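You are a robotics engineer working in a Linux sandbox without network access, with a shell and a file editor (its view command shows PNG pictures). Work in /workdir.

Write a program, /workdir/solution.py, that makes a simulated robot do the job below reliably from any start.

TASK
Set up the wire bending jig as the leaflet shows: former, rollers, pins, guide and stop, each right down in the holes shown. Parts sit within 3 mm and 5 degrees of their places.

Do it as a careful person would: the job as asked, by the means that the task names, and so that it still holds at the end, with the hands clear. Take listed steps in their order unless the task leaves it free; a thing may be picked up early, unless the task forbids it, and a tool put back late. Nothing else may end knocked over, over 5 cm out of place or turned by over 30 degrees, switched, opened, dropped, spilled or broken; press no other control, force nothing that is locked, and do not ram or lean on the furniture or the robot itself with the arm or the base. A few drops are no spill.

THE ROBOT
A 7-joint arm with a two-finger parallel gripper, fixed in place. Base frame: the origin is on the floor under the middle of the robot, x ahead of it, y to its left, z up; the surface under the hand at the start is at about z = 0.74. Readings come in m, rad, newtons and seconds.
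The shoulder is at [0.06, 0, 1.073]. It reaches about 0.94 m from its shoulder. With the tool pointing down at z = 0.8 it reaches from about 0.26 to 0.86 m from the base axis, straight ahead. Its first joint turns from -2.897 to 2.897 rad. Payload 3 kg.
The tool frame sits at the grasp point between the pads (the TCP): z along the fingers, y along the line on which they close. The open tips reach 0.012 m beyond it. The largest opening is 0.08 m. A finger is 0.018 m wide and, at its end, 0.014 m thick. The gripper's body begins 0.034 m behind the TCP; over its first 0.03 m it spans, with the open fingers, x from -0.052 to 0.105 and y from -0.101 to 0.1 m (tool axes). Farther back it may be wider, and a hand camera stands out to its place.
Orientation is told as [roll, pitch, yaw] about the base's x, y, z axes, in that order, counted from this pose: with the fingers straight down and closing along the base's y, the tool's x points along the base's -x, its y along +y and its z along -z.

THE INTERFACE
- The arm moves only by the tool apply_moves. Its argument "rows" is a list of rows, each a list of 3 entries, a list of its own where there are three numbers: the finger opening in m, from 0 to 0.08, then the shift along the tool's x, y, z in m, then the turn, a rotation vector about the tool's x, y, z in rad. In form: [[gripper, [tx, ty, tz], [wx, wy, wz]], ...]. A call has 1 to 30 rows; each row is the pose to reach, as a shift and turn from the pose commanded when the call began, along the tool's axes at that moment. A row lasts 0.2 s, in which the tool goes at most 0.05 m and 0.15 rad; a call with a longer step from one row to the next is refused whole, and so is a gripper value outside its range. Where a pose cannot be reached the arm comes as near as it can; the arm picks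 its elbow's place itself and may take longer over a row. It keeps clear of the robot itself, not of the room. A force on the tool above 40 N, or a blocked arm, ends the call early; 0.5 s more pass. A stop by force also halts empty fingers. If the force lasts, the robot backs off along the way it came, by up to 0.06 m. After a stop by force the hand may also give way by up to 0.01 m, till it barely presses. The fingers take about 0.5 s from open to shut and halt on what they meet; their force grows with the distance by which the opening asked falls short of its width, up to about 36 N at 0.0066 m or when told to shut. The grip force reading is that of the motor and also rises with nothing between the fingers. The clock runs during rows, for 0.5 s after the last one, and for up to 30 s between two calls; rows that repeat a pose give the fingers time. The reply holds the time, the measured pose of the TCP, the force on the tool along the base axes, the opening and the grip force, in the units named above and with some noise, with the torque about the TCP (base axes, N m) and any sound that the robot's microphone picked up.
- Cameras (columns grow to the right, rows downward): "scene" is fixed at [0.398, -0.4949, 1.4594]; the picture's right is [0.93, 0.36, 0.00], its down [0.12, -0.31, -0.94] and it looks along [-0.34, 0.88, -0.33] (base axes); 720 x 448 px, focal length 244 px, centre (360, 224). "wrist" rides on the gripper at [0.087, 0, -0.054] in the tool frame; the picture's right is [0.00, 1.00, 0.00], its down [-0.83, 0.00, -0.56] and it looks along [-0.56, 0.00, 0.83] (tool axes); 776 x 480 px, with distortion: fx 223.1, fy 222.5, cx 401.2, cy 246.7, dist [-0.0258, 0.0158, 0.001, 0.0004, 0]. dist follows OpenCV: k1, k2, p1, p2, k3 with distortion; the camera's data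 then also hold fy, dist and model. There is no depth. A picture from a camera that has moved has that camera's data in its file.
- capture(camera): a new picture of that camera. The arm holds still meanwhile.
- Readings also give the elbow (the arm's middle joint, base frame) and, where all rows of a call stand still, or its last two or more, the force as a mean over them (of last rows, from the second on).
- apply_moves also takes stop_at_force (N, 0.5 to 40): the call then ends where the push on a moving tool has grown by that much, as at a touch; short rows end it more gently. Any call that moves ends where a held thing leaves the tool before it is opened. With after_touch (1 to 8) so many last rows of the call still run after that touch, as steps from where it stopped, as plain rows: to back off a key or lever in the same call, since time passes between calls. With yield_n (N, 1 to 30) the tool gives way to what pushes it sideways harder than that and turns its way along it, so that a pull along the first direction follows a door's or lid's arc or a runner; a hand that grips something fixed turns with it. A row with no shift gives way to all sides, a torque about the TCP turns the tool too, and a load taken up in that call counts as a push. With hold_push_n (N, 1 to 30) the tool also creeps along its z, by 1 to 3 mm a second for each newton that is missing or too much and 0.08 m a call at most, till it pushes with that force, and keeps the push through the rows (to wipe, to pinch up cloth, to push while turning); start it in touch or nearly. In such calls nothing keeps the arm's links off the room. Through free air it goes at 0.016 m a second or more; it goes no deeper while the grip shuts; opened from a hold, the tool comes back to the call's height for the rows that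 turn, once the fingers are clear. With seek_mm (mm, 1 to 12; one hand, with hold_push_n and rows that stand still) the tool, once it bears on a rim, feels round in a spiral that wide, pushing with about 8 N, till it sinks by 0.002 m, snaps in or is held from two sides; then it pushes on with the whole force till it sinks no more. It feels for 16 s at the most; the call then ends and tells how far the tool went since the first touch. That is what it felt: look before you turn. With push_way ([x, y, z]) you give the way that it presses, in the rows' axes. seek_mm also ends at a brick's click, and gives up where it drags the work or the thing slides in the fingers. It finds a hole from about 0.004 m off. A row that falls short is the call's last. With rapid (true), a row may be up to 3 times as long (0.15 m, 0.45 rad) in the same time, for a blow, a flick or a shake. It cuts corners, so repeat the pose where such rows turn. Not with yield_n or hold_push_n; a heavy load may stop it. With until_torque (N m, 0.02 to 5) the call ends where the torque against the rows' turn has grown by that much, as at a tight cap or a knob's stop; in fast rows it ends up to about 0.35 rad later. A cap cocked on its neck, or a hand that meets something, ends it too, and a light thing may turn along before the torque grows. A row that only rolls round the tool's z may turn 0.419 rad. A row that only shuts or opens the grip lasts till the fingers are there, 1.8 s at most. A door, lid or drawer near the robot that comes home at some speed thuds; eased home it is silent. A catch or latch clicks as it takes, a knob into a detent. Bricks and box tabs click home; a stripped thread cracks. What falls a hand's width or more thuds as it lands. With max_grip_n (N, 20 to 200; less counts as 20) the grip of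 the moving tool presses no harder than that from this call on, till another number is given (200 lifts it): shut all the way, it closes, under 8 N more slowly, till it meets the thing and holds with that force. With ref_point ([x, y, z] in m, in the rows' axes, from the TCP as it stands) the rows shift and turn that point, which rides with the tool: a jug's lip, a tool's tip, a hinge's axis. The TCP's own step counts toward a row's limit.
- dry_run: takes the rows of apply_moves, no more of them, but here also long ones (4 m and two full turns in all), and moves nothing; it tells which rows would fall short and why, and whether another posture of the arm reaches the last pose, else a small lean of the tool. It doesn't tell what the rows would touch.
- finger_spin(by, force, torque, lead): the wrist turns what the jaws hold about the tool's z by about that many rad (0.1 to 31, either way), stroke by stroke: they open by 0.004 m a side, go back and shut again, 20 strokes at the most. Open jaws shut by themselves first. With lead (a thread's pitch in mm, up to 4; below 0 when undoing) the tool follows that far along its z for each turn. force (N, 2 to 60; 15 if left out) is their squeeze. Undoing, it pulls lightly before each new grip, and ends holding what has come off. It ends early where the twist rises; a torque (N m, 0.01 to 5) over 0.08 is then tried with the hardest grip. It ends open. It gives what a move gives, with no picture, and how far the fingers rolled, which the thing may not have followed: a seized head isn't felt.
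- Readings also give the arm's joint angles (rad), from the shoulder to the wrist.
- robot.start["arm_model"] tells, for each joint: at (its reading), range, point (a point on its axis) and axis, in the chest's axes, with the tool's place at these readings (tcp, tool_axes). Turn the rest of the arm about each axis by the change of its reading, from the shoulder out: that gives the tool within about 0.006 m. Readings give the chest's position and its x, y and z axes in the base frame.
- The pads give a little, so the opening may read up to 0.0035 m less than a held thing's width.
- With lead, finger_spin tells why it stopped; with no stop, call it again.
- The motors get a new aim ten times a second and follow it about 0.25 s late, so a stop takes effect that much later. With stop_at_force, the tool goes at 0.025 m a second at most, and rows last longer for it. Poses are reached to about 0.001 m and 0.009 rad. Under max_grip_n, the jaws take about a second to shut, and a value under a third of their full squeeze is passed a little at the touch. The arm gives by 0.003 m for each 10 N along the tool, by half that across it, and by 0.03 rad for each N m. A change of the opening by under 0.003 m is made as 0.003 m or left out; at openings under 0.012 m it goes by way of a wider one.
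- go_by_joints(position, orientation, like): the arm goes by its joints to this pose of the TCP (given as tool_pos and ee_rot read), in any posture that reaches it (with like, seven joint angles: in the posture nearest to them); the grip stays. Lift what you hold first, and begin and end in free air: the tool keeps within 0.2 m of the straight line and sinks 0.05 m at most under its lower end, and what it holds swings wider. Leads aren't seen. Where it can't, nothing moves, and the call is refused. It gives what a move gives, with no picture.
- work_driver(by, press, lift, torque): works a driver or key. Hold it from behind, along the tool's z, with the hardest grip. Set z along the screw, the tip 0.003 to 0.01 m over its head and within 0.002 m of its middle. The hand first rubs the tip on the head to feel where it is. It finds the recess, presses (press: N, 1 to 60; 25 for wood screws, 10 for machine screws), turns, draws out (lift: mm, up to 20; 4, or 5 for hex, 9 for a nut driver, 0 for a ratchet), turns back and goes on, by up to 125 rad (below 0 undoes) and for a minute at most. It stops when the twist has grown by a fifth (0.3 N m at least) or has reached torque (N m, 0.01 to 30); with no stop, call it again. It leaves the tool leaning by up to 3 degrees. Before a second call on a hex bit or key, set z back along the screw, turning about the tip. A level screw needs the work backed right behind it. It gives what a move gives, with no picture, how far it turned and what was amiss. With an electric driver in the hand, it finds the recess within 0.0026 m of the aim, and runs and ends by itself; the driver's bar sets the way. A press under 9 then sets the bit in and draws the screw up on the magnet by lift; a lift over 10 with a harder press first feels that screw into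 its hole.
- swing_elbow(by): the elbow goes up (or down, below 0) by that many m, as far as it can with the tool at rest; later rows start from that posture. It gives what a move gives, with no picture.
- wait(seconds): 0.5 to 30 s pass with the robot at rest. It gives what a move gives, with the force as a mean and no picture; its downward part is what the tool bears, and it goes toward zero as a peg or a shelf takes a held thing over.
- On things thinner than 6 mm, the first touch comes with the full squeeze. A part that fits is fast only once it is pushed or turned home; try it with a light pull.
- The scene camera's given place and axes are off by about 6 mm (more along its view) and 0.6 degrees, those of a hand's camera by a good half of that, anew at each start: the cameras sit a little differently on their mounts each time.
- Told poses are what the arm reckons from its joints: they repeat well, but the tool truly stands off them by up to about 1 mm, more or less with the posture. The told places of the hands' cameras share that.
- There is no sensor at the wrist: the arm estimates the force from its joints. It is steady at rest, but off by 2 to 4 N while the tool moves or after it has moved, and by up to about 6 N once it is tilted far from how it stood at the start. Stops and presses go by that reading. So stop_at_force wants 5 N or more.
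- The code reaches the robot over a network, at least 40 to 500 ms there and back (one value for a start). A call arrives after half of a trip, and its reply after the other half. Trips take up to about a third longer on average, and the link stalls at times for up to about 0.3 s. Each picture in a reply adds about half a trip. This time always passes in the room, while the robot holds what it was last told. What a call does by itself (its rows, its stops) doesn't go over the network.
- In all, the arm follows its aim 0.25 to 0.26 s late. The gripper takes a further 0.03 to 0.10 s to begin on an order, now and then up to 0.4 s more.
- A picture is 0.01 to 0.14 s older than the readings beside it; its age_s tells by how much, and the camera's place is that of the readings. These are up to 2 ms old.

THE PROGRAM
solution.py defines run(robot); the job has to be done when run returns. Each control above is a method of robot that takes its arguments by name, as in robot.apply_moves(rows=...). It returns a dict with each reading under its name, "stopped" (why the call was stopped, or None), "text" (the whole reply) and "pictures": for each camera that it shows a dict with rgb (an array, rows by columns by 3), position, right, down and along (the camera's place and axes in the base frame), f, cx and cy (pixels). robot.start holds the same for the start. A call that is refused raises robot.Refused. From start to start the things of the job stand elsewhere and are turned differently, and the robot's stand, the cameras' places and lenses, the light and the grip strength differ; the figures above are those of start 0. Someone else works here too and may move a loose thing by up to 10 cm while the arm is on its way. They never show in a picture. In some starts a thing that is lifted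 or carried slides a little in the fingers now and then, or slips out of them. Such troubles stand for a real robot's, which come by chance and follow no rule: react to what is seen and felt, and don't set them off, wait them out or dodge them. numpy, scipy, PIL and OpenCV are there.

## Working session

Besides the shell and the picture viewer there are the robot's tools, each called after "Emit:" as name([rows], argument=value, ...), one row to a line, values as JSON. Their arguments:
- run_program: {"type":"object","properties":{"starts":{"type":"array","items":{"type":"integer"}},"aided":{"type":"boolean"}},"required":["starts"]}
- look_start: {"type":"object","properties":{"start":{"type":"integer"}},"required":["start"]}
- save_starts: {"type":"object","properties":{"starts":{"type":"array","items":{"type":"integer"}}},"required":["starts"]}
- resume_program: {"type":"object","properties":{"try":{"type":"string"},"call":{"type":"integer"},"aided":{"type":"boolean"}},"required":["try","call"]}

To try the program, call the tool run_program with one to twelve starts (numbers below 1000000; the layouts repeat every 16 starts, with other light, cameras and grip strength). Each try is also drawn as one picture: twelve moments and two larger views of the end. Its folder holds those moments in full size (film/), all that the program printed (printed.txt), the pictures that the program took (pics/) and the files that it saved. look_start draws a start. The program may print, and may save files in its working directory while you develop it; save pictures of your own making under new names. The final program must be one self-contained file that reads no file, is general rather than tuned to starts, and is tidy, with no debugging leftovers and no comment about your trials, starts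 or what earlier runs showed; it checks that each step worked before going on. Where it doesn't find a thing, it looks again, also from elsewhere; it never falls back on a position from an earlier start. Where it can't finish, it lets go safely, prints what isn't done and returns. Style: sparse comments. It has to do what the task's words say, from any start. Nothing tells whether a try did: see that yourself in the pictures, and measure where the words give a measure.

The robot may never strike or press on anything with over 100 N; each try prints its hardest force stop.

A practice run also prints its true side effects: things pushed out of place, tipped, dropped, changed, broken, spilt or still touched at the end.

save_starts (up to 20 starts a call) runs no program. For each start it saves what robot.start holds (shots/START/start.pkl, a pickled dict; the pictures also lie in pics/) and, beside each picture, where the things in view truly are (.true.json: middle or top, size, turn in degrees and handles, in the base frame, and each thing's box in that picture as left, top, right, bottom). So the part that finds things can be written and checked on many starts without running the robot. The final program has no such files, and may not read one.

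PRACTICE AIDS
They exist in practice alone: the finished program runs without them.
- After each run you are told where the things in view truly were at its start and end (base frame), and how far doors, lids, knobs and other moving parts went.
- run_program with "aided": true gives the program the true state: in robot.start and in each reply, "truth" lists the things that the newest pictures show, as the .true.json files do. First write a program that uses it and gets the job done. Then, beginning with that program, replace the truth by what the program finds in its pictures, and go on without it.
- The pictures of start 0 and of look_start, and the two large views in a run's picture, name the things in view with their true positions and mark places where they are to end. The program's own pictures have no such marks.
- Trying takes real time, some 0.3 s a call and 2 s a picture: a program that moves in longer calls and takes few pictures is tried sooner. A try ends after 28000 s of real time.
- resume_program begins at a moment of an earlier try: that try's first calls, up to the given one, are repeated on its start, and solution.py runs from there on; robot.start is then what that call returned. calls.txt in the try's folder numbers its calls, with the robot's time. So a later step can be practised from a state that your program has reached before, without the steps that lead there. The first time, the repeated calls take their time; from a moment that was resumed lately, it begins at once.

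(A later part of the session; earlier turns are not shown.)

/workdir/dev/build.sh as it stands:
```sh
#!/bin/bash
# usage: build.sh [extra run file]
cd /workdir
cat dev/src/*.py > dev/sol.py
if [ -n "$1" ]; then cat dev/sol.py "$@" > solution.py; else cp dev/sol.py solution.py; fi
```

```bash
cd /workdir; cat dev/src/30_plate.py dev/src/40_parts.py
```

```text
# ---------------------------------------------------------------- the plate

PITCH = 25 * MM
HOLE_RADIUS = 5 * MM
PLATE_THICKNESS = 20.5 * MM
BENCH_GUESS = 0.74
HOLES = np.array([[(column - 4) * PITCH, (2 - row) * PITCH, 0] for column in range(9) for row in range(5)])
PAINTED_BOW = np.array([[-93, 6, 0], [-93, -6, 0], [-90, 14, 0], [-90, -14, 0], [-62, 34, 0], [-62, -34, 0],
                        [-83, 25, 0], [-83, -25, 0], [-38, 34, 0], [-38, -34, 0]]) * MM


def level_grid(low, high, step, height):
    xs, ys = np.arange(low[0], high[0], step), np.arange(low[1], high[1], step)
    return np.stack(np.meshgrid(xs, ys, [height], indexing="ij"), -1)[:, :, 0]


def dark_spots(view, height):
    """Hole-sized dark spots on the level at that height."""
    eye = view.frame[:3, 3]
    step = 1.25 * MM
    grid = level_grid(eye[:2] - 0.55, eye[:2] + 0.55, step, height)
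    uv = view.project(grid)
    grey = np.log(sample(view.image, uv).mean(-1) + 8)
    seen = cv2.erode(view.lookup(view.free, uv), disc(6))
    smooth = cv2.GaussianBlur(grey, (0, 0), 1.2)
    depth = (cv2.morphologyEx(smooth, cv2.MORPH_CLOSE, disc(6)) - smooth) * seen
    depth = cv2.GaussianBlur(depth, (0, 0), 1.5)
    peaks = (depth == cv2.dilate(depth, disc(7))) & (depth > 0.15)
    return grid[peaks]


def find_plate(view):
    """The plate's frame as this one picture shows it, and how many holes bear it out."""
    height = BENCH_GUESS + PLATE_THICKNESS
    spots = dark_spots(view, height)[:, :2]
    gaps = np.linalg.norm(spots[:, None] - spots[None], axis=-1)
    near = np.abs(gaps - PITCH) < 3.5 * MM
    best, most = None, 0
    for seed in np.argsort(-near.sum(1))[:40]:
        if near[seed].sum() < 3:
            break
        ways = spots[near[seed]] - spots[seed]
        yaw = np.angle(np.exp(4j * np.arctan2(ways[:, 1], ways[:, 0])).sum()) / 4
        affine = np.vstack([PITCH * rot_z(yaw)[:2, :2].T, spots[seed]])
        for reach in (1.5, 2.5, 4.5, 8.5):
            cells = (spots - affine[2]) @ np.linalg.pinv(affine[:2])
            whole = np.rint(cells)
            good = (np.abs(cells - whole).max(1) < 0.16) & (np.abs(cells).max(1) < reach)
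            design = np.column_stack([whole[good], np.ones(good.sum())])
            if np.linalg.matrix_rank(design) == 3:
                affine = np.linalg.lstsq(design, spots[good], rcond=None)[0]
        if np.abs(np.linalg.svd(affine[:2])[1] / PITCH - 1).max() > 0.15:
            continue
        for long_axis, half in enumerate(([4, 2], [2, 4])):
            for middle in np.ndindex(9, 9):
                middle = np.array(middle) - 4
                count = (np.abs(whole[good] - middle) <= half).all(1).sum()
                if count > most:
                    way = affine[long_axis]
                    most = count
                    best = pose(rot_z(math.atan2(way[1], way[0])), [*(middle @ affine[:2] + affine[2]), height])
    return best, most


def measure_holes(view, plate, coarse=False):
    """Which holes show clearly in the view, and the pixels of their middles."""
    centres = moved(plate, HOLES)
    angles = np.arange(24) * math.pi / 12
    ways = np.column_stack([np.cos(angles), np.sin(angles), 0 * angles])
    grey = view.image.mean(-1)
    if coarse:
        span = np.arange(-16, 17) * 0.5 * MM
        shifts = np.stack(np.meshgrid(span, span, [0.0]), -1).reshape(-1, 3)
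        rings = [np.log(sample(grey, view.project(centres[:, None, None] + shifts[:, None] + r * ways[::3])) + 8)
                 for r in (3 * MM, 7.5 * MM)]
        contrast = np.minimum(rings[1] - rings[0], 0.6).mean(-1) * view.shows(centres)[:, None]
        centres = centres + shifts[contrast.sum(0).argmax()]
    radii = np.arange(2, 8.1, 0.25) * MM
    for _ in range(3):
        profile = sample(grey, view.project(centres[:, None, None] + ways[:, None] * radii[:, None]))
        slope = ndimage.gaussian_filter1d(profile, 2, axis=-1, order=1, mode="nearest")
        weight = np.maximum(slope - 0.5 * slope.max(-1, keepdims=True), 0) + 1e-9
        edge = (weight * radii).sum(-1) / weight.sum(-1)
        outside, inside = profile[..., -3:].mean(-1), profile[..., :3].mean(-1)
        level = np.median(outside, -1, keepdims=True)
        usable = (outside > 1.2 * inside + 2) & (np.abs(profile.max(-1) / (level + 1) - 1) < 0.3)
        design = np.column_stack([ways[:, :2], np.ones(len(ways))])
        trust = usable + 1e-6
        for _ in range(4):
            normal = np.einsum("ha,ai,aj->hij", trust, design, design)
            fit = np.linalg.solve(normal, np.einsum("ha,ai,ha->hi", trust, design, edge)[..., None])[..., 0]
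            miss = edge - fit @ design.T
            trust = usable / (1 + (miss / (0.3 * MM)) ** 2) + 1e-6
        centres = centres + np.column_stack([np.clip(fit[:, :2], -2 * MM, 2 * MM), np.zeros(len(fit))])
    clear = ((usable & (np.abs(miss) < 0.5 * MM)).sum(1) >= 17) & (np.abs(fit[:, 2] - HOLE_RADIUS) < 0.9 * MM)
    clear &= view.shows(centres[:, None] + 7 * MM * ways[::3]).all(1)
    return np.flatnonzero(clear), view.project(centres[clear])


def calibrate(views, plate, mount):
    """Fits the camera's mounting error and the plate's frame to the holes seen from several sides."""
    def frame_of(values):
        return pose(rot_z(values[3]), values[:3])

    def misses(values):
        offset = pose(rot(values[7:10]), values[4:7])
        holes = moved(frame_of(values), HOLES)
        out = [values[4:7] / (4 * MM), values[7:10] / 0.008, values[10:] / slack]
        for view, (which, uv), nudge in zip(views, seen, values[10:].reshape(-1, 6)):
            frame = view.told @ offset @ pose(rot(nudge[3:]), nudge[:3])
            out.append((view.project(holes[which], frame) - uv).ravel() / 0.25)
        return np.concatenate(out)

    slack = np.tile([0.25 * MM] * 3 + [0.001] * 3, len(views))
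    values = np.concatenate([plate[:3, 3], [math.atan2(plate[1, 0], plate[0, 0])], mount.error, 0 * slack])
    for coarse in (True, False):
        seen = [measure_holes(view, plate, coarse) for view in views]
        if sum(len(which) >= 12 for which, _ in seen) < 3:
            raise Retry("too few of the plate's holes are in view")
        fit = least_squares(misses, values, loss="linear" if coarse else "soft_l1", f_scale=2, x_scale=MM)
        values, plate = fit.x, frame_of(fit.x)
        mount.settle(values[4:10])
    if np.median(np.abs(fit.fun)) > 2:
        raise Retry("the pictures of the plate do not agree")
    paint = [0.0, 0.0]
    for view in views:
        for k, frame in enumerate((plate, plate @ pose(rot_z(math.pi)))):
            points = moved(frame, PAINTED_BOW)[:, None] + np.array([[0, 0, 0], [4, 4, 0], [-4, -4, 0]]) * MM
            grey = np.log(sample(view.image, view.project(points)).mean(-1) + 8)
            paint[k] += ((grey[:, 0] - grey[:, 1:].max(1)) * view.shows(points).all(1)).clip(0, 0.5).sum()
    return plate if paint[0] >= paint[1] else plate @ pose(rot_z(math.pi))


def learn_colours(views, plate, mount):
    """Takes the plate as grey, and what mostly lies round it as the bench's colour."""
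    def median(points):
        return np.median(np.concatenate([chroma(sample(view.image, view.project(points)))[view.shows(points)]
                                         for view in views]), 0)

    around = level_grid([-0.15, -0.15], [0.15, 0.1], 5 * MM, -PLATE_THICKNESS).reshape(-1, 3)
    around = around[(np.abs(around[:, 0]) > 0.135) | (np.abs(around[:, 1]) > 0.09)]
    mount.grey = median(moved(plate, HOLES + [PITCH / 2, PITCH / 2, 0]))
    mount.bench = median(moved(plate, around)) - mount.grey


# ---------------------------------------------------------------- the parts

PEG_LENGTH = 13.5 * MM
PEG_RADIUS = 4.4 * MM


def circle(radius, x=0.0, sides=32):
    angles = np.arange(sides) * 2 * math.pi / sides
    return np.column_stack([x + radius * np.cos(angles), radius * np.sin(angles)])


def oblong(x0, x1, half):
    return np.array([[x0, -half], [x1, -half], [x1, half], [x0, half]], float)


class Piece:
    """A convex outline (mm) drawn out between two heights over the part's underside."""

    def __init__(self, outline, bottom, top, colour):
        self.outline, self.bottom, self.top, self.colour = outline * MM, bottom * MM, top * MM, colour
        self.corners = np.vstack([np.column_stack([self.outline, np.full(len(outline), z)])
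                                  for z in (self.bottom, self.top)])
        edges = np.roll(self.outline, -1, 0) - self.outline
        self.normals = unit(edges[:, ::-1] * [1, -1])
        self.offsets = (self.normals * self.outline).sum(1)

    def distance(self, points):
        side = (points[..., :2] @ self.normals.T - self.offsets).max(-1)
        return np.maximum(side, np.maximum(self.bottom - points[..., 2], points[..., 2] - self.top))

    def skin(self, step):
        ring = np.vstack([a + np.outer(np.linspace(0, 1, math.ceil(np.linalg.norm(b - a) / step), False), b - a)
                          for a, b in zip(self.outline, np.roll(self.outline, -1, 0))])
        flat = level_grid(self.outline.min(0), self.outline.max(0), step, 0).reshape(-1, 3)
        flat = flat[(flat[:, :2] @ self.normals.T < self.offsets).all(1)]
        heights = np.linspace(self.bottom, self.top, math.ceil((self.top - self.bottom) / step) + 1)
        return np.vstack([np.column_stack([ring, np.full(len(ring), z)]) for z in heights]
                         + [flat + self.bottom * UP, flat + self.top * UP])


class Kind:
    def __init__(self, name, colour, pieces, pegs, symmetry, places):
        self.name, self.colour, self.symmetry = name, colour, symmetry
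        self.pegs = np.array([[x * MM, 0, 0] for x in pegs])
        self.pieces = pieces + [Piece(circle(PEG_RADIUS / MM, x, 12), -PEG_LENGTH / MM, 0, "steel") for x in pegs]
        self.places = [pose(rot_z(math.radians(turn)), [u * MM, v * MM, 0]) for u, v, turn in places]
        self.painted = np.vstack([piece.corners for piece in pieces if piece.colour == colour])
        self.corners = np.vstack([piece.corners for piece in self.pieces])
        self.middle = (self.painted.min(0) + self.painted.max(0)) / 2
        self.radius = np.linalg.norm(self.painted - self.middle, axis=1).max()
        self.top = self.corners[:, 2].max()
        self.fine_skin = np.vstack([piece.skin(0.8 * MM) for piece in self.pieces])
        self.skin = np.vstack([piece.skin(3.5 * MM) for piece in self.pieces])

    def distance(self, points):
        return np.min([piece.distance(points) for piece in self.pieces], 0)

    def alike(self, T, step=15):
        """The poses in which the part looks the same."""
        angles = {"round": range(0, 360, step), "twofold": (0, 180), "none": (0,)}[self.symmetry]
        return [T @ pose(rot_z(math.radians(angle))) for angle in angles]

    def nearest_alike(self, T, near):
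        if self.symmetry == "round":
            return pose(turn_onto(near[:3, 2], T[:3, 2]) @ near[:3, :3], T[:3, 3])
        return min(self.alike(T), key=lambda option: apart(option, near)[1])


BOW = np.array([[-30.5, 0], [-29.8, -7.5], [-28, -14.5], [-25.2, -21], [-21.7, -26.3], [-18, -30.3], [-15, -31.9],
                [-12, -32.3], [21.8, -32.3]])

# Places: along the plate, across it (mm from its middle hole) and the turn, as the leaflet's top view shows them.
FORMER = Kind("former", "orange", [Piece(np.vstack([BOW, BOW[:0:-1] * [1, -1]]), 0.4, 12.6, "orange"),
                                   Piece(circle(10.8), 12.6, 34, "black")], (-12.5, 12.5), "none", [(-62.5, 0, 0)])
ROLLER = Kind("roller", "brass", [Piece(circle(15.3), 0.2, 14.4, "brass"), Piece(circle(7.85), 14.4, 34.2, "brass")],
              (0,), "round", [(-25, 50, 0), (-25, -50, 0)])
PIN = Kind("pin", "green", [Piece(circle(7.3), -0.3, 34.3, "green")], (0,), "round", [(25, 25, 0), (25, -25, 0)])
GUIDE = Kind("guide", "blue", [Piece(oblong(-21.7, 21.7, 9.6), -0.4, 4, "blue"),
                               Piece(oblong(-21.7, -3.2, 9.6), 4, 28.8, "blue"),
                               Piece(oblong(3.2, 21.7, 9.6), 4, 28.8, "blue")],
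             (-12.5, 12.5), "twofold", [(75, 37.5, 90)])
STOP = Kind("stop", "red", [Piece(oblong(-21.7, 21.7, 9.6), 0, 28.8, "red")],
            (-12.5, 12.5), "twofold", [(100, -37.5, 90)])
KINDS = [FORMER, ROLLER, PIN, GUIDE, STOP]
```

```bash
cd /workdir; cat dev/src/45_fit.py; cat dev/run_collect.py dev/r1.py dev/r2.py dev/data.py dev/t4.py
```

```text
# ---------------------------------------------------------------- fitting a part to pictures

def outlines(kind, T, view):
    """Each piece's outline in the picture as (piece, points, pixels), the farthest piece first."""
    eye = moved(inverse(T), view.frame[:3, 3])[2]
    out = []
    for piece in sorted(kind.pieces, key=lambda piece: -max(piece.bottom - eye, eye - piece.top, 0)):
        points = moved(T, piece.corners)
        uv = view.project(points)
        hull = cv2.convexHull(uv.astype(np.float32), returnPoints=False)[:, 0]
        out.append((piece, points[hull], uv[hull]))
    return out


def depth_inside(polygon, uv):
    normals = unit((np.roll(polygon, -1, 0) - polygon)[:, ::-1] * [1, -1])
    return ((normals * polygon).sum(1) - uv @ normals.T).min(-1)


def unhidden(view, points, blockers):
    seen = view.shows(points)
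    eye = view.frame[:3, 3]
    for box in blockers:
        seen &= ~box.cuts(eye, points + 1.5 * MM * unit(eye - points), -0.3 * MM)
    return seen


def contour(kind, T, view, blockers, spacing=2.0):
    """Points on the edge of the part's coloured area, their pixels and outward normals."""
    shapes = outlines(kind, T, view)
    found = []
    for k, (piece, points, uv) in enumerate(shapes):
        if piece.colour == "steel" or len(uv) < 3:
            continue
        edges = np.roll(uv, -1, 0) - uv
        lengths = np.linalg.norm(edges, axis=1) + 1e-9
        ends = np.cumsum(lengths)
        at = np.arange(spacing / 2, ends[-1], spacing)
        side = np.searchsorted(ends, at)
        share = (1 - (ends[side] - at) / lengths[side])[:, None]
        spots = points[side] + share * (np.roll(points, -1, 0) - points)[side]
        pixels = view.project(spots)
        normals = unit(edges[side, ::-1] * [1, -1])
        own = piece.colour == kind.colour
        keep = np.ones(len(spots), bool)
        for j, (other, _, polygon) in enumerate(shapes):
            if j == k or len(polygon) < 3:
                continue
            if own and (other.colour == kind.colour or j > k):
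                keep &= depth_inside(polygon, pixels + 3 * normals) < -0.5
                keep &= depth_inside(polygon, pixels) < -0.5
            elif not own and other.colour == kind.colour:
                keep &= (depth_inside(polygon, pixels + 3 * normals) > 1) & (j < k)
        found.append((spots[keep], pixels[keep], normals[keep] * (1 if own else -1)))
    if not found:
        return np.zeros((0, 3)), np.zeros((0, 2)), np.zeros((0, 2))
    spots, pixels, normals = (np.vstack(column) for column in zip(*found))
    keep = unhidden(view, spots, blockers)
    return spots[keep], pixels[keep], normals[keep]


def find_edges(kind, view, pixels, normals, reach):
    """How far along each normal the colour's edge truly lies (pixels), and how clear it is."""
    steps = np.arange(-2 * (reach + 4), 2 * (reach + 4) + 1) / 2
    lines = pixels[:, None] + normals[:, None] * steps[:, None]
    known = view.lookup(view.free, lines) > 0
    level = sample(view.colour(kind.colour), lines) / 255.0
    fall = -ndimage.correlate1d(level, np.sign(np.arange(-6, 7)) / 6, axis=1, mode="nearest")
    fall *= ndimage.minimum_filter1d(known, 9, axis=1) & (np.abs(steps) <= reach)
    best = (fall * (1 - 0.3 * (steps / reach) ** 2)).argmax(1)
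    clear = ramp(fall[np.arange(len(best)), best], 0.25, 0.6)
    if reach > 3:
        return steps[best], clear
    slope = ndimage.gaussian_filter1d(sample(view.image, lines), 1.2, axis=1, order=1, mode="nearest")
    slope = np.linalg.norm(slope, axis=-1)
    at = steps[best]
    for width in (1.5, 1.2):
        weight = slope ** 3 * np.exp(-0.5 * ((steps - at[:, None]) / width) ** 2) + 1e-9
        at = (weight * steps).sum(1) / weight.sum(1)
    return at, clear * ramp(np.abs(at - steps[best]), 2.5, 1.5)


def refine(kind, T, views, blockers, reaches=(8, 5, 3, 3), prior=None):
    """Moves the part until its outline lies on the pictures' edges.

    prior is (pose, weights): a pose to stay near and a 6 x 6 matrix that weighs its shift and turn.
    Gives the pose and the share of the outline that found its edge."""
    agree = 0.0
    for reach in reaches:
        centre = moved(T, kind.middle)
        rows, misses, weights = [], [], []
        for view in views:
            spots, pixels, normals = contour(kind, T, view, blockers)
            if len(spots):
                miss, clear = find_edges(kind, view, pixels, normals, reach)
                nudged = view.project(spots[:, None] + np.eye(3) * 1e-4) - pixels[:, None]
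                pull = (nudged * normals[:, None]).sum(-1) / 1e-4
                rows.append(np.hstack([pull, np.cross(spots - centre, pull)]))
                misses.append(miss)
                weights.append(clear)
        if not rows:
            return T, 0.0
        rows, misses, weights = np.vstack(rows), np.concatenate(misses), np.concatenate(weights)
        stiff, pulled = np.diag([1e5] * 3 + [30.0] * 3), np.zeros(6)
        if prior is not None:
            near = kind.nearest_alike(prior[0], T)
            gap = np.concatenate([moved(near, kind.middle) - centre, rotvec(near[:3, :3] @ T[:3, :3].T)])
            stiff, pulled = stiff + prior[1], prior[1] @ gap
        step = np.zeros(6)
        for scale in (reach, reach / 2, max(0.4, reach / 6), max(0.4, reach / 6)):
            trust = weights / (1 + ((misses - rows @ step) / scale) ** 2)
            step = np.linalg.solve((rows.T * trust) @ rows + stiff, (rows.T * trust) @ misses + pulled)
        turn = rot(step[3:])
        T = pose(turn @ T[:3, :3], centre + step[:3] + turn @ (T[:3, 3] - centre))
        agree = np.mean((weights > 0.3) & (np.abs(misses - rows @ step) < 1.0))
    return T, agree


def overlap(kind, T, view, blockers):
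    """Pixel counts: foreseen in the part's colour, of those truly so, and of that colour just outside."""
    shapes = outlines(kind, T, view)
    corners = np.vstack([uv for _, _, uv in shapes])
    low = np.maximum(corners.min(0) - 8, 0).astype(int)
    high = np.minimum(corners.max(0) + 9, view.rgb.shape[1::-1]).astype(int)
    if (high - low < 3).any():
        return np.zeros(3)
    window = np.s_[low[1]:high[1], low[0]:high[0]]
    own = np.zeros(high[::-1] - low[::-1], np.uint8)
    for piece, _, uv in shapes:
        cv2.fillConvexPoly(own, np.rint((uv - low) * 16).astype(np.int32), int(piece.colour == kind.colour), shift=4)
    known = view.free[window] > 0
    for other in KINDS:
        if other is not kind and {other, kind} != {FORMER, STOP}:
            known &= cv2.dilate(view.colour(other.colour)[window], disc(1)) < 160
    if blockers:
        points = moved(T, kind.skin)
        hidden = np.zeros_like(own)
        for u, v in view.project(points[~unhidden(view, points, blockers)]) - low:
            cv2.circle(hidden, (int(u), int(v)), 3, 1, -1)
    colour = view.colour(kind.colour)[window] / 255.0
    if blockers:
        known &= (hidden == 0) | (colour > 0.5)
    inside = known & (cv2.erode(own, disc(1)) > 0)
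    outside = known & (cv2.dilate(own, disc(6)) > 0) & (cv2.dilate(own, disc(1)) == 0)
    return np.array([inside.sum(), colour[inside].sum(), colour[outside].sum()])


def match(kind, T, views, blockers):
    """How well the part's foreseen area and the area of its colour agree, from 0 to 1."""
    foreseen, found, spilt = np.sum([overlap(kind, T, view, blockers) for view in views], 0)
    return found / (foreseen + spilt + 20)


def peg_evidence(kind, T, views, blockers):
    """Above 0 where something stands out at the pegs' places, below 0 where nothing does."""
    total = 0.0
    for view in views:
        bodies = [(piece, uv) for piece, _, uv in outlines(kind, T, view) if piece.colour != "steel" and len(uv) > 2]
        eye = view.frame[:3, 3]
        behind = moved(inverse(T), eye)[2] > 0
        for peg in kind.pegs:
            axis = moved(T, peg - np.outer([3, 5, 7, 9], UP) * MM)
            across = unit(np.cross(T[:3, 2], axis - eye))
            points = axis[:, None] + across[:, None] * np.array([-7, -6, -3, -1.5, 0, 1.5, 3, 6, 7])[:, None] * MM
            uv = view.project(points)
            seen = unhidden(view, points, blockers).all(1)
            for _, polygon in bodies if behind else []:
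                seen &= (depth_inside(polygon, uv) < -1).all(1)
            colour = np.log(sample(view.image, uv) + 10)
            flanks = np.stack([colour[:, :2].mean(1), colour[:, -2:].mean(1)], 1)
            change = colour[:, 2:-2, None] - flanks[:, None]
            shading = change.mean(-1, keepdims=True)
            contrast = (np.abs(shading[..., 0]) + 4 * np.abs(change - shading).max(-1)).min(-1).mean(-1)
            total += (np.minimum(contrast, 0.7) - 0.3)[seen].sum()
    return total / (4 * len(kind.pegs) * len(views))


def trial_turns(kind):
    if kind.symmetry == "round":
        heights = np.linspace(1, -1, 300)
        return np.array([rot_z(2.39996 * k) @ rot_y(math.acos(z)) for k, z in enumerate(heights)])
    return np.concatenate([Rotation.random(5000, random_state=0).as_matrix(),
                           [rot_z(math.radians(a)) @ rot_x(b * math.pi / 2) for a in range(0, 360, 10) for b in (0, 1)]])


def first_guesses(kind, centre, views, count):
    """Poses whose extent in sixteen directions of each picture fits the coloured patch at that place."""
    angles = np.arange(16) * math.pi / 8
    ways = np.column_stack([np.cos(angles), np.sin(angles)])
    pulls, extents = [], []
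    for view in views:
        pixel = view.project(centre)
        slope = (view.project(centre + np.eye(3) * MM) - pixel) / MM
        size = np.linalg.norm(slope, 2)
        rows, columns = np.nonzero((view.colour(kind.colour) > 128) & (view.free > 0))
        spots = np.column_stack([columns, rows])
        spots = spots[np.linalg.norm(spots - pixel, axis=1) < size * (kind.radius + 10 * MM)]
        if len(spots) < 12:
            continue
        patch = np.zeros(np.ptp(spots, axis=0) + 1, np.uint8)
        index = tuple((spots - spots.min(0)).T)
        patch[index] = 1
        groups = cv2.connectedComponents(cv2.dilate(patch, disc(2)))[1][index]
        closeness = np.exp(-(np.linalg.norm(spots - pixel, axis=1) / (0.6 * size * kind.radius)) ** 2)
        spots = spots[groups == np.bincount(groups, closeness).argmax()]
        reach = (spots - pixel) @ ways.T
        whole = view.lookup(view.free, spots[reach.argmax(0)] + 3 * ways) > 0
        pulls.append((ways @ slope.T)[whole] / size)
        extents.append((reach.max(0) + 0.5)[whole] / size)
    if not pulls:
        return []
    pulls, extents = np.vstack(pulls), np.concatenate(extents)
    turns = trial_turns(kind)
    corners = (kind.painted - kind.middle).astype(np.float32)
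    gaps = np.vstack([extents - ((pulls @ some).astype(np.float32) @ corners.T).max(-1)
                      for some in np.array_split(turns, 20)])
    shifts = gaps @ pulls @ np.linalg.inv(pulls.T @ pulls + 0.02 * np.eye(3))
    cost = np.abs(gaps - shifts @ pulls.T).mean(1)
    guesses = []
    for k in np.argsort(cost)[:400]:
        T = pose(turns[k], centre + shifts[k] - turns[k] @ kind.middle)
        if all(apart(kind.nearest_alike(T, other), other)[1] > 0.5 for other in guesses):
            guesses.append(T)
            if len(guesses) == count:
                break
    return guesses


def upended(kind, T):
    return T @ pose(None, kind.middle) @ pose(rot_x(math.pi)) @ pose(None, -kind.middle)


def locate(kind, centre, views, blockers, floor, hints=(), count=8):
    """The part's likeliest pose near that place and its match. floor gives the height of what lies under points."""
    def rate(T):
        points = moved(T, kind.skin)
        gap = points[:, 2] - floor(points)
        body = gap[kind.skin[:, 2] >= 0].min()
        sunk = max(-body, floor.level - points[:, 2].min()) - 2.5 * MM
        afloat = gap.min() - 3 * MM
        fit = match(kind, T, views, blockers)
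        return fit + 0.15 * peg_evidence(kind, T, views, blockers) - 25 * max(sunk, afloat, 0), fit, T

    rough = [refine(kind, T, views, blockers, (8, 5, 4))[0]
             for T in list(hints) + first_guesses(kind, centre, views, count)]
    rough += [upended(kind, T) for T in rough if kind is not ROLLER]
    ranked = sorted(map(rate, rough), key=lambda entry: -entry[0])
    fine = [rate(refine(kind, T, views, blockers, (4, 3, 3, 3))[0]) for _, _, T in ranked[:3]]
    if not fine:
        return None, 0.0
    _, fit, T = max(fine, key=lambda entry: entry[0])
    return T, fit

import pickle
def tool_of(o): return pose(Rotation.from_euler('xyz',o['ee_rot']).as_matrix()@TOOL_DOWN,o['tool_pos'])
class A0:
    def __init__(s,r): s.r=r; s.T=tool_of(r.start); s.g=0.08
    def go(s,T,g=None,hold=0,step=0.045,**kw):
        g=s.g if g is None else g
        d,a=apart(s.T,T); n=max(1,math.ceil(max(d/step,a/0.13))); rows=[]
        for k in range(1,n+1):
            D=inverse(s.T)@between(s.T,T,k/n); rows.append([g,list(D[:3,3]),list(rotvec(D[:3,:3]))])
        rows+=[rows[-1]]*hold
        if len(rows)>30:
            s.go(between(s.T,T,0.5),g,step=step,**kw); return s.go(T,g,hold,step,**kw)
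        o=s.r.apply_moves(rows=rows,**kw); s.T=T; s.g=g; s.o=o
        if o['stopped']: print('STOP',o['stopped']); s.T=tool_of(o)
        return o
def down(yaw,pitch=0): return rot_z(yaw)@rot_y(pitch)@TOOL_DOWN
def aim(T,dist,yaw,pitch,up=0.35):
    R=down(yaw,pitch); a=rot_y(up)@np.array([-0.562,0,0.827])
    return pose(R,np.array(T)-R@(np.array([0.087,0,-0.0555])+dist*a))
def run(robot):
    a=A0(robot); log=[]; truth={}
    def shot(T,tag):
        o=a.go(T,hold=1)
        r=robot.capture(camera='wrist'); c=r['pictures']['wrist']
        for t in r['truth'] if isinstance(r['truth'],list) else r['truth']['things']: truth[(t['name'],tuple(t['centre']))]=t
        log.append(dict(o={k:v for k,v in o.items() if k not in('pictures','truth')},c=c,tag=tag))
        return c
    c=robot.start['pictures']['wrist']; m=Mount(inverse(tool_of(robot.start))@camera_frame(c))
    P,n=find_plate(View(c,m,0.08))
    if n<30:
        c=shot(pose(down(0),[0.5,-0.05,1.0]),'find'); P,n=find_plate(View(c,m,0.08))
    C=P[:3,3]
    for x,dys in ((0.45,(0.7,0.45,0.2,-0.1)),(0.68,(-0.1,0.15,0.35,0.55,0.72))):
        for dy in dys:
            p=np.array([x,C[1]+dy]); r=np.linalg.norm(p); p=p*min(1,0.78/r)
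            shot(pose(down(0),[*p,1.0]),'survey')
    a.go(pose(down(0),[0.55,C[1]+0.17,1.02]))
    shot(pose(down(0,-0.6),[C[0]+0.03,C[1]+0.15,0.96]),'leaflet')
    for d,y,p in [(0.2,0,-0.25),(0.19,0,0.35),(0.2,1.5,0),(0.2,-1.5,0)]:
        shot(aim(C,d,y,p),'cal')
    parts=[t for t in truth.values() if t['name'] in('bow former','brass roller','bending pin','wire guide','stop block')]
    parts.sort(key=lambda t:t['centre'][1])
    for k,t in enumerate(parts):
        for y in ((-1.1,0,1.1) if k%2==0 else (1.1,0,-1.1)):
            T=aim(t['centre'],0.15,y,0,up=0.15)
            T[0,3]=min(T[0,3],C[0]+0.11); r=np.linalg.norm(T[:2,3]); T[:2,3]*=min(1,0.82/r)
            if T[1,3]>C[1]+0.55: T[0,3]=min(T[0,3],C[0]+0.03)
            shot(T,k)
    pickle.dump(dict(log=log,parts=parts,truth=truth,start=robot.start),open('log.pkl','wb'))
np.set_printoptions(precision=4,suppress=True,linewidth=170)
class Floor:
    def __init__(s,l): s.level=l
    def __call__(s,p): return np.full(len(p),s.level)
def run(robot):
    a=A0(robot); log=[]
    c=robot.start['pictures']['wrist']; m=Mount(inverse(tool_of(robot.start))@camera_frame(c))
    def shot(T=None,tag=''):
        if T is not None: a.go(T,hold=1)
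        c=robot.capture(camera='wrist')['pictures']['wrist']; log.append((tag,c,a.o['grip_width'],tool_of(a.o)))
        return View(c,m,a.o['grip_width'])
    def show(tag,o): print(tag,o['t'],o['tool_pos'],o['ee_rot'],o['ft_force'],o['torque'],o['grip_width'],o['grasp_force'],o['stopped'],[k for k in o if 'sound' in k or 'hear' in k])
    P,n=find_plate(View(c,m,0.08)); C=P[:3,3]
    vs=[shot(aim(C,d,y,p)) for d,y,p in [(0.2,0,-0.25),(0.19,0,0.35),(0.2,1.5,0),(0.2,-1.5,0)]]
    P=calibrate(vs,P,m); learn_colours(vs,P,m); print(P[:3,3],m.error)
    fl=Floor(P[2,3]-PLATE_THICKNESS)
    for u,v in ((0.0125,-0.0125),):
        X=moved(P,[u,v,0.012+0.008]); a.go(pose(down(0),X+[0,0,0.05]),g=0.012); show('pre',a.go(pose(down(0),X),hold=2))
        for k in range(6):
            o=a.go(shifted(a.T,[0,0,-0.002]),hold=3); show('z %.4f'%(a.T[2,3]-0.012-P[2,3]),o)
        a.go(pose(down(0),X+[0,0,0.1]),g=0.08)
    things=robot.start['truth']
    for kind,name,k,offs in ((FORMER,'bow former',0,[(0,0),(0.0015,0),(0,0.0025)]),(PIN,'bending pin',0,[(0,0),(0.001,0),(0.002,0),(0,0.003),(0.004,0)]),(STOP,'stop block',0,[(0,0),(0.002,0)])):
        t=[t for t in things if t['name']==name][k]; cen=np.array(t['centre'])
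        a.go(pose(down(0),[a.T[0,3],a.T[1,3],0.9]))
        vs=[shot(aim(cen,0.15,y,0,0.15)) for y in (-0.9,0.9,0)]
        T,f=locate(kind,cen,vs,[],fl); print(name,T[:3,3],f,np.degrees(tilt_of(T)))
        T=pose(turn_onto(T[:3,2],UP)@T[:3,:3],T[:3,3])
        goal=P@kind.places[0]
        if kind is STOP:
            yaw=math.atan2(T[1,0],T[0,0]); yaw=(yaw+math.pi/2)%math.pi-math.pi/2
        else: yaw=0
        G=pose(down(yaw),moved(T,[0,0,kind.top-0.007]))
        a.go(shifted(G,[0,0,0.04]),g=0.045); shot(None,'pre'); show('down',a.go(G,step=0.01,stop_at_force=6))
        show('close',a.go(G,g=0.0,hold=3)); shot(None,'closed')
        show('lift',a.go(shifted(G,[0,0,0.06]),step=0.015,hold=1)); v=shot(None,'lifted')
        H=inverse(G)@T
        T2,ag=refine(kind,v.tool@H,[v],[]); print('in hand',ag,(inverse(v.tool)@T2)[:3,3]-H[:3,3],rotvec((inverse(v.tool)@T2)[:3,:3]@H[:3,:3].T))
        goal=kind.nearest_alike(goal,pose(down(0))@H)
        for off in offs:
            Q=shifted(goal@inverse(H),[*off,0])
            a.go(shifted(Q,[0,0,0.06])); show('hover',a.go(shifted(Q,[0,0,0.017]),step=0.015,hold=1)); v=shot(None,'hover')
            T2,ag=refine(kind,v.tool@H,[v],[]); print('  in hand',ag,(inverse(v.tool)@T2)[:3,3]-H[:3,3],rotvec((inverse(v.tool)@T2)[:3,:3]@H[:3,:3].T))
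            o=a.go(shifted(Q,[0,0,-0.006]),step=0.0015,stop_at_force=8); show('insert %s'%(off,),o); print('   depth',(a.T[:3,3]-Q[:3,3])*1000)
            if off is offs[0]: print(o['text'])
            shot(None,'in')
            if off is not offs[-1]: a.go(shifted(a.T,[0,0,0.03]),step=0.005)
        show('open',a.go(a.T,g=0.04,hold=2)); a.go(shifted(a.T,[0,0,0.06]),g=0.04,step=0.015); a.go(a.T,g=0.08)
        vs=[shot(aim(goal[:3,3],0.15,y,0,0.15),'check') for y in (-0.9,0.9)]
        T2,ag=refine(kind,goal,vs,[]); print('placed',ag,(T2[:3,3]-goal[:3,3])*1000,np.degrees(tilt_of(T2)))
    pickle.dump(dict(log=log,P=P,m=m),open('log.pkl','wb')) if False else pickle.dump(dict(log=log,P=P,err=m.error,told=m.told,grey=m.grey,bench=m.bench),open('log.pkl','wb'))
import sys,time,pickle,glob; sys.path.insert(0,'/workdir/dev')
from sol import *
np.set_printoptions(precision=4,suppress=True,linewidth=170)
def tool_of(o): return pose(Rotation.from_euler('xyz',o['ee_rot']).as_matrix()@TOOL_DOWN,o['tool_pos'])
import os
def load(s,cal=True):
    D=pickle.load(open(glob.glob(f'/workdir/runs/00[678]_start{s}/log.pkl')[0],'rb')); L=D['log']
    Ts=[inverse(tool_of(l['o']))@camera_frame(l['c']) for l in L]
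    told=pose(Rotation.from_matrix([T[:3,:3] for T in Ts]).mean().as_matrix(),np.mean([T[:3,3] for T in Ts],0))
    m=Mount(told); D['mount']=m
    D['views']={}
    for l in L: D['views'].setdefault(l['tag'],[]).append(View(l['c'],m,0.08))
    f=f'/workdir/dev/cache_{s}.pkl'
    if cal:
        if os.path.exists(f): P,e=pickle.load(open(f,'rb')); m.settle(e)
        else:
            P,n=find_plate(D['views']['cal'][0]); P=calibrate(D['views']['cal'],P,m); pickle.dump((P,m.error),open(f,'wb'))
        D['plate']=P; learn_colours(D['views']['cal'],P,m)
    return D

COL=dict(orange=(0,128,255),brass=(0,230,230),green=(0,200,0),blue=(255,80,0),red=(0,0,255),wood=(40,60,120),bench=(120,150,170),paper=(255,255,255))
def labelimg(v):
    o=np.zeros(v.rgb.shape,np.float32)
    for k,c in COL.items(): o+=v.colour(k)[...,None]/255*np.array(c)
    o[v.free==0]*=0.3
    return o.clip(0,255).astype(np.uint8)
def grid(ims,cols):
    ims=list(ims)
    h=max(i.shape[0] for i in ims); w=max(i.shape[1] for i in ims)
    ims=[cv2.copyMakeBorder(np.ascontiguousarray(i),0,h-i.shape[0],0,w-i.shape[1],0) for i in ims]
    while len(ims)%cols: ims.append(ims[0]*0)
    return np.vstack([np.hstack(ims[i:i+cols]) for i in range(0,len(ims),cols)])
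KN={'bow former':FORMER,'brass roller':ROLLER,'bending pin':PIN,'wire guide':GUIDE,'stop block':STOP}
def overlay(kind,T,v,S=4,half=48,blockers=()):
    c=v.project(moved(T,kind.middle)); lo=np.rint(c-half).astype(int)
    M=np.float32([[S,0,-lo[0]*S],[0,S,-lo[1]*S]])
    im=cv2.warpAffine(v.rgb[...,::-1],M,(2*half*S,2*half*S),flags=cv2.INTER_CUBIC)
    im=(255*(im/255.)**0.7).astype(np.uint8)
    for piece,_,uv in outlines(kind,T,v):
        cv2.polylines(im,[np.rint((uv-lo)*S*16).astype(np.int32)],True,(255,255,255) if piece.colour!='steel' else (255,255,0),1,cv2.LINE_AA,4)
    return im
def bbox_centre(kind,T): return moved(T,(kind.corners.min(0)+kind.corners.max(0))/2)
from data import *
class Floor:
    def __init__(s,l): s.level=l
    def __call__(s,p): return np.full(len(p),s.level)
out={}
for s in map(int,sys.argv[1:]):
    D=load(s); fl=Floor(D['plate'][2,3]-0.022)
    for k,t in enumerate(D['parts']):
        kind=KN[t['name']]; t0=time.time(); vs=D['views'][k]
        T,f=locate(kind,np.array(t['centre'])+[0,0,0.003],vs,[],fl)
        if T is None: print(s,k,kind.name,'none'); continue
        out[s,k]=T
        print(s,k,kind.name,'fit %.2f'%f,'d',np.round((bbox_centre(kind,T)-t['centre'])*1000,1),'tilt %.1f/%d'%(np.degrees(tilt_of(T)),t['tilt']),'yaw %.1f/%d'%(np.degrees(math.atan2(T[1,0],T[0,0])),t['yaw']),'peg %.2f'%peg_evidence(kind,T,vs,[]),'%.1fs'%(time.time()-t0))
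pickle.dump(out,open('dev/poses.pkl','wb'))
```

```bash
cd /workdir; bash dev/build.sh >/dev/null; python dev/t4.py $(seq 16 31) > dev/t4.txt; cat dev/t4.txt
```

```text
16 0 roller fit 0.90 d [ 0.1 -0.1  3.1] tilt 93.1/92 yaw 96.8/94 peg 0.40 0.3s
16 1 pin fit 0.95 d [ 0.1 -0.2  3. ] tilt 0.6/0 yaw 14.1/-151 peg 0.00 0.2s
16 2 roller fit 0.98 d [-0.5  0.   3.8] tilt 29.4/31 yaw 150.0/-140 peg 0.00 0.3s
16 3 pin fit 0.95 d [-0.2 -0.1  2.4] tilt 0.3/0 yaw 8.8/145 peg 0.00 0.3s
16 4 stop fit 0.97 d [0.3 0.2 2.6] tilt 0.7/0 yaw 133.9/134 peg 0.00 0.3s
16 5 guide fit 0.96 d [-0.1  0.   3.9] tilt 1.3/0 yaw 90.4/-90 peg 0.00 0.5s
16 6 former fit 0.94 d [ 0.3 -0.5  3.1] tilt 1.1/0 yaw 88.7/88 peg 0.00 0.4s
17 0 roller fit 0.94 d [0.3 0.2 1.8] tilt 92.4/92 yaw 169.4/178 peg 0.30 0.3s
17 1 pin fit 0.95 d [0.1 0.6 1.4] tilt 0.6/0 yaw 85.3/-11 peg 0.00 0.2s
17 2 roller fit 0.92 d [0.5 0.3 1.2] tilt 70.3/72 yaw 19.5/151 peg 0.40 0.3s
17 3 pin fit 0.95 d [-0.1  0.3  1.6] tilt 0.6/0 yaw 42.9/67 peg 0.00 0.3s
17 4 guide fit 0.93 d [0.1 0.2 1.5] tilt 44.4/45 yaw -177.1/3 peg 0.05 0.5s
17 5 former fit 0.95 d [-0.1  0.   1.7] tilt 1.3/0 yaw -89.6/-90 peg 0.00 0.4s
17 6 stop fit 0.85 d [-0.2  0.8  1.9] tilt 3.1/0 yaw 177.4/177 peg 0.00 0.3s
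18 0 roller fit 0.94 d [-0.1 -0.5 -0.1] tilt 110.4/110 yaw 117.1/169 peg 0.40 0.3s
18 1 pin fit 0.94 d [-0.7 -0.6 -0.1] tilt 0.1/0 yaw 5.2/153 peg 0.00 0.2s
18 2 roller fit 0.96 d [-0.2 -0.9 -0.6] tilt 0.3/0 yaw 2.0/-90 peg 0.00 0.3s
18 3 pin fit 0.94 d [ 0.2 -1.1 -0.2] tilt 0.6/0 yaw -3.0/-71 peg 0.00 0.2s
18 4 guide fit 0.92 d [-0.2 -0.8  0.1] tilt 0.0/0 yaw -176.1/4 peg 0.00 0.5s
18 5 former fit 0.95 d [-0.3 -1.6 -0. ] tilt 0.8/0 yaw -90.1/-90 peg 0.00 0.5s
18 6 stop fit 0.95 d [ 0.  -1.3 -0. ] tilt 0.4/0 yaw 11.5/-168 peg 0.00 0.3s
19 0 pin fit 0.95 d [0.5 0.2 1.8] tilt 0.7/0 yaw 9.7/122 peg 0.00 0.2s
19 1 pin fit 0.95 d [0.6 0.6 1.9] tilt 0.7/0 yaw -4.1/40 peg 0.00 0.2s
19 2 roller fit 0.92 d [ 1.  -0.3  2.4] tilt 92.3/92 yaw -96.6/-79 peg 0.40 0.3s
19 3 roller fit 0.95 d [0.6 0.4 2.3] tilt 0.5/0 yaw 9.1/-82 peg 0.00 0.3s
19 4 stop fit 0.96 d [2.2 0.1 2.6] tilt 2.4/0 yaw -28.0/-28 peg -0.00 0.3s
19 5 guide fit 0.95 d [0.5 0.6 3.3] tilt 1.2/0 yaw -89.9/-90 peg 0.00 0.4s
19 6 former fit 0.92 d [ 0.3 -0.1  2.9] tilt 1.0/0 yaw -90.2/-90 peg 0.00 0.3s
20 0 pin fit 0.97 d [-0.  -1.1  0.8] tilt 0.3/0 yaw 110.8/-90 peg 0.00 0.2s
20 1 roller fit 0.93 d [ 0.2 -1.7  0.8] tilt 0.3/0 yaw -0.3/86 peg 0.00 0.2s
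20 2 stop fit 0.96 d [ 0.3 -1.7  0.9] tilt 0.8/0 yaw -154.0/-154 peg 0.00 0.3s
20 3 roller fit 0.96 d [-0.4 -1.4  1. ] tilt 40.2/40 yaw 96.5/-21 peg 0.03 0.3s
20 4 pin fit 0.99 d [ 0.2 -1.9  1.8] tilt 49.6/50 yaw 138.2/33 peg 0.17 0.2s
20 5 former fit 0.95 d [-0.1 -1.8  1.8] tilt 1.4/0 yaw -89.7/-90 peg 0.00 0.4s
20 6 guide fit 0.92 d [ 0.5 -1.2  1. ] tilt 1.4/0 yaw -28.0/152 peg 0.00 0.4s
21 0 stop fit 0.93 d [ 0.4 -0.3  1.5] tilt 0.7/0 yaw 142.1/142 peg 0.00 0.3s
21 1 pin fit 0.94 d [0.9 0.3 1.7] tilt 0.4/0 yaw 16.5/85 peg 0.00 0.2s
21 2 roller fit 0.93 d [0.5 0.8 2.3] tilt 111.0/110 yaw 51.0/-11 peg 0.40 0.3s
21 3 pin fit 0.96 d [0.3 0.2 1.5] tilt 0.7/0 yaw 13.4/-90 peg 0.00 0.2s
21 4 roller fit 0.94 d [0.4 0.1 1.5] tilt 1.3/0 yaw -79.6/-157 peg 0.00 0.3s
21 5 guide fit 0.91 d [0.1 0.6 1.5] tilt 5.8/7 yaw -77.0/-77 peg 0.00 0.5s
21 6 former fit 0.89 d [-0.  -0.4  2.3] tilt 26.6/26 yaw 139.2/139 peg 0.00 0.5s
22 0 roller fit 0.98 d [1.1 0.3 1.6] tilt 0.4/0 yaw 7.9/-33 peg 0.00 0.2s
22 1 pin fit 0.92 d [1.3 0.7 2.6] tilt 0.5/0 yaw 3.2/-64 peg 0.00 0.2s
22 2 stop fit 0.95 d [1.6 0.1 2.1] tilt 1.6/0 yaw 61.1/61 peg 0.00 0.3s
22 3 roller fit 0.96 d [1.  0.3 2.9] tilt 39.7/41 yaw 109.1/124 peg 0.00 0.2s
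22 4 pin fit 0.99 d [ 0.9 -0.2  2.5] tilt 48.6/50 yaw 110.1/-168 peg 0.12 0.2s
22 5 former fit 0.91 d [0.5 0.  2.4] tilt 1.2/0 yaw -89.7/-90 peg 0.00 0.4s
22 6 guide fit 0.94 d [1.1 0.3 2.2] tilt 1.4/0 yaw 134.8/-45 peg 0.00 0.4s
23 0 pin fit 0.93 d [-0.4  0.6  1.5] tilt 0.3/0 yaw 98.0/-19 peg 0.00 0.2s
23 1 roller fit 0.98 d [-0.3  0.6  1.2] tilt 0.5/0 yaw 84.9/-90 peg 0.00 0.2s
23 2 roller fit 0.95 d [-1.   0.3  1.6] tilt 26.4/28 yaw -98.1/52 peg 0.00 0.3s
23 3 pin fit 0.92 d [-0.4  0.1  1.4] tilt 0.7/0 yaw -52.1/-119 peg 0.00 0.2s
23 4 former fit 0.93 d [-1.1  0.   1.9] tilt 1.2/0 yaw -89.6/-90 peg 0.00 0.4s
23 5 guide fit 0.89 d [-0.7  0.2  1.5] tilt 2.0/0 yaw -145.8/-146 peg 0.00 0.5s
23 6 stop fit 0.97 d [-0.1  0.9  1.3] tilt 0.9/0 yaw -68.0/112 peg 0.00 0.3s
24 0 roller fit 0.95 d [ 0.5 -1.   2.1] tilt 0.6/0 yaw 24.3/-130 peg 0.00 0.2s
24 1 pin fit 0.93 d [ 0.7 -0.2  2.1] tilt 0.5/0 yaw -14.8/-175 peg 0.00 0.2s
24 2 roller fit 0.96 d [ 0.9 -0.6  1.7] tilt 0.3/0 yaw 2.0/-90 peg 0.00 0.3s
24 3 pin fit 0.92 d [1.1 0.  2. ] tilt 0.5/0 yaw 2.1/-114 peg 0.00 0.2s
24 4 stop fit 0.95 d [ 0.8 -1.5  2.3] tilt 2.4/0 yaw -149.4/31 peg 0.00 0.3s
24 5 guide fit 0.94 d [ 0.9 -0.8  2.3] tilt 0.4/0 yaw -90.1/-90 peg 0.00 0.5s
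24 6 former fit 0.94 d [ 0.6 -1.1  2.2] tilt 1.0/0 yaw -89.9/-90 peg 0.00 0.4s
25 0 pin fit 0.94 d [-0.8 -0.3  0.8] tilt 0.1/0 yaw -5.5/101 peg 0.00 0.2s
25 1 roller fit 0.96 d [-0.2 -0.2  0.5] tilt 0.8/0 yaw -137.0/-113 peg 0.00 0.2s
25 2 stop fit 0.95 d [-1.1 -0.1  1.5] tilt 94.3/90 yaw 66.7/67 peg 0.29 0.3s
25 3 pin fit 0.92 d [-0.5 -0.5  1.5] tilt 0.2/0 yaw 7.0/-6 peg 0.00 0.2s
25 4 roller fit 0.96 d [-0.6  0.1  0.7] tilt 29.5/30 yaw 51.4/-172 peg 0.00 0.2s
25 5 guide fit 0.93 d [-0.3  0.1  1.4] tilt 1.3/0 yaw -90.0/-90 peg 0.00 0.4s
25 6 former fit 0.94 d [-1.1 -0.4  1.4] tilt 1.3/0 yaw -89.6/-90 peg 0.00 0.4s
26 0 roller fit 0.94 d [-0.1  0.5  2.3] tilt 110.2/110 yaw 89.1/-171 peg 0.39 0.3s
26 1 pin fit 0.94 d [-0.3 -0.   1.9] tilt 0.3/0 yaw 37.5/-118 peg 0.00 0.2s
26 2 stop fit 0.97 d [ 0.4 -0.4  1.8] tilt 1.4/0 yaw 47.2/48 peg 0.00 0.4s
26 3 roller fit 0.97 d [ 0.2 -0.   1.9] tilt 0.3/0 yaw -99.5/-90 peg 0.00 0.3s
26 4 pin fit 0.98 d [-0.2 -0.   2.6] tilt 90.2/90 yaw 88.2/-89 peg 0.29 0.2s
26 5 guide fit 0.96 d [0.2 0.2 2.1] tilt 1.2/0 yaw 90.4/-90 peg 0.00 0.4s
26 6 former fit 0.94 d [ 0.1 -0.5  1.9] tilt 1.2/0 yaw -89.5/-90 peg 0.00 0.4s
27 0 pin fit 0.95 d [-0.6  1.1  1.3] tilt 0.5/0 yaw 99.4/75 peg 0.00 0.2s
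27 1 roller fit 0.95 d [-0.3  0.9  1.5] tilt 0.2/0 yaw 1.4/127 peg 0.00 0.2s
27 2 roller fit 0.97 d [-0.3  0.7  1.3] tilt 0.1/0 yaw 100.5/-142 peg 0.00 0.3s
27 3 stop fit 0.95 d [-0.9  0.9  2. ] tilt 93.9/90 yaw -91.1/-91 peg 0.25 0.3s
27 4 pin fit 0.97 d [-0.6  0.7  1.9] tilt 0.3/0 yaw 15.2/-90 peg 0.00 0.2s
27 5 guide fit 0.97 d [-0.9  0.7  2.2] tilt 44.6/45 yaw 179.9/-180 peg 0.07 0.5s
27 6 former fit 0.92 d [-0.8  0.4  2.3] tilt 8.2/9 yaw 161.3/161 peg 0.00 0.4s
28 0 pin fit 0.91 d [-0.5  1.6  1.9] tilt 0.5/0 yaw 25.5/-46 peg 0.00 0.2s
28 1 roller fit 0.97 d [-0.6  1.7  2.8] tilt 40.3/41 yaw -41.5/-38 peg 0.00 0.2s
28 2 roller fit 0.97 d [-0.3  2.   2.5] tilt 27.2/28 yaw 139.3/-127 peg 0.00 0.2s
28 3 stop fit 0.91 d [-1.8 -0.5  2.3] tilt 7.0/0 yaw 146.1/-35 peg 0.00 0.3s
28 4 pin fit 0.92 d [-0.2  1.4  1.8] tilt 0.3/0 yaw -20.7/33 peg 0.00 0.2s
28 5 guide fit 0.94 d [-0.5  1.9  2.9] tilt 0.8/0 yaw 90.0/-90 peg 0.00 0.4s
28 6 former fit 0.94 d [-0.6  1.2  1.7] tilt 0.8/0 yaw 54.2/55 peg 0.00 0.3s
29 0 roller fit 0.95 d [-0.2  0.2  1.7] tilt 0.4/0 yaw 101.3/145 peg 0.00 0.2s
29 1 roller fit 0.97 d [0.1 0.1 1.1] tilt 0.4/0 yaw 2.4/-143 peg 0.00 0.2s
29 2 pin fit 0.94 d [ 0.4 -0.3  1.4] tilt 0.2/0 yaw -6.4/3 peg 0.00 0.2s
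29 3 pin fit 0.93 d [0.5 0.4 1.3] tilt 0.1/0 yaw 6.8/-46 peg 0.00 0.2s
29 4 guide fit 0.96 d [ 0.5 -0.3  1.8] tilt 43.7/45 yaw 179.9/0 peg 0.05 0.4s
29 5 former fit 0.94 d [-0.1 -0.6  1.4] tilt 1.0/0 yaw -89.9/-90 peg 0.00 0.4s
29 6 stop fit 0.96 d [ 0.2 -0.6  1.7] tilt 1.0/0 yaw 53.4/-126 peg 0.00 0.3s
30 0 pin fit 0.90 d [0.8 0.1 2.9] tilt 0.5/0 yaw -105.5/-22 peg 0.00 0.2s
30 1 stop fit 0.87 d [1.5 0.5 2.8] tilt 1.7/0 yaw 96.7/-84 peg 0.00 0.3s
30 2 roller fit 0.95 d [0.8 0.  3.3] tilt 91.9/92 yaw 141.8/173 peg 0.29 0.3s
30 3 pin fit 0.91 d [0.4 0.1 2.7] tilt 0.6/0 yaw -10.9/-167 peg 0.00 0.2s
30 4 roller fit 0.96 d [ 0.8 -0.1  3.5] tilt 0.9/0 yaw -114.3/-90 peg 0.00 0.2s
30 5 guide fit 0.95 d [0.7 0.2 3.9] tilt 1.2/0 yaw -89.5/-90 peg 0.00 0.4s
30 6 former fit 0.93 d [ 0.4 -0.4  3.5] tilt 1.2/0 yaw -89.9/-90 peg 0.00 0.3s
31 0 roller fit 0.44 d [ 47.3 -15.2 -10.2] tilt 17.6/0 yaw 53.2/-9 peg 0.00 0.3s
31 1 pin fit 0.94 d [-0.3 -0.4  1.3] tilt 0.3/0 yaw -7.4/29 peg 0.00 0.2s
31 2 stop fit 0.96 d [-0.4 -0.2  1.4] tilt 0.3/0 yaw 45.8/46 peg 0.00 0.3s
31 3 pin fit 0.94 d [-0.1 -0.3  1.3] tilt 0.4/0 yaw -1.7/-136 peg 0.00 0.2s
31 4 roller fit 0.97 d [ 0.2 -0.4  0.6] tilt 0.2/0 yaw 91.8/-90 peg 0.00 0.3s
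31 5 guide fit 0.96 d [-0.3 -0.2  1.2] tilt 43.4/45 yaw -177.6/3 peg 0.03 0.4s
31 6 former fit 0.95 d [-0.2 -0.8  1.6] tilt 1.4/0 yaw -89.7/-90 peg 0.00 0.4s
```

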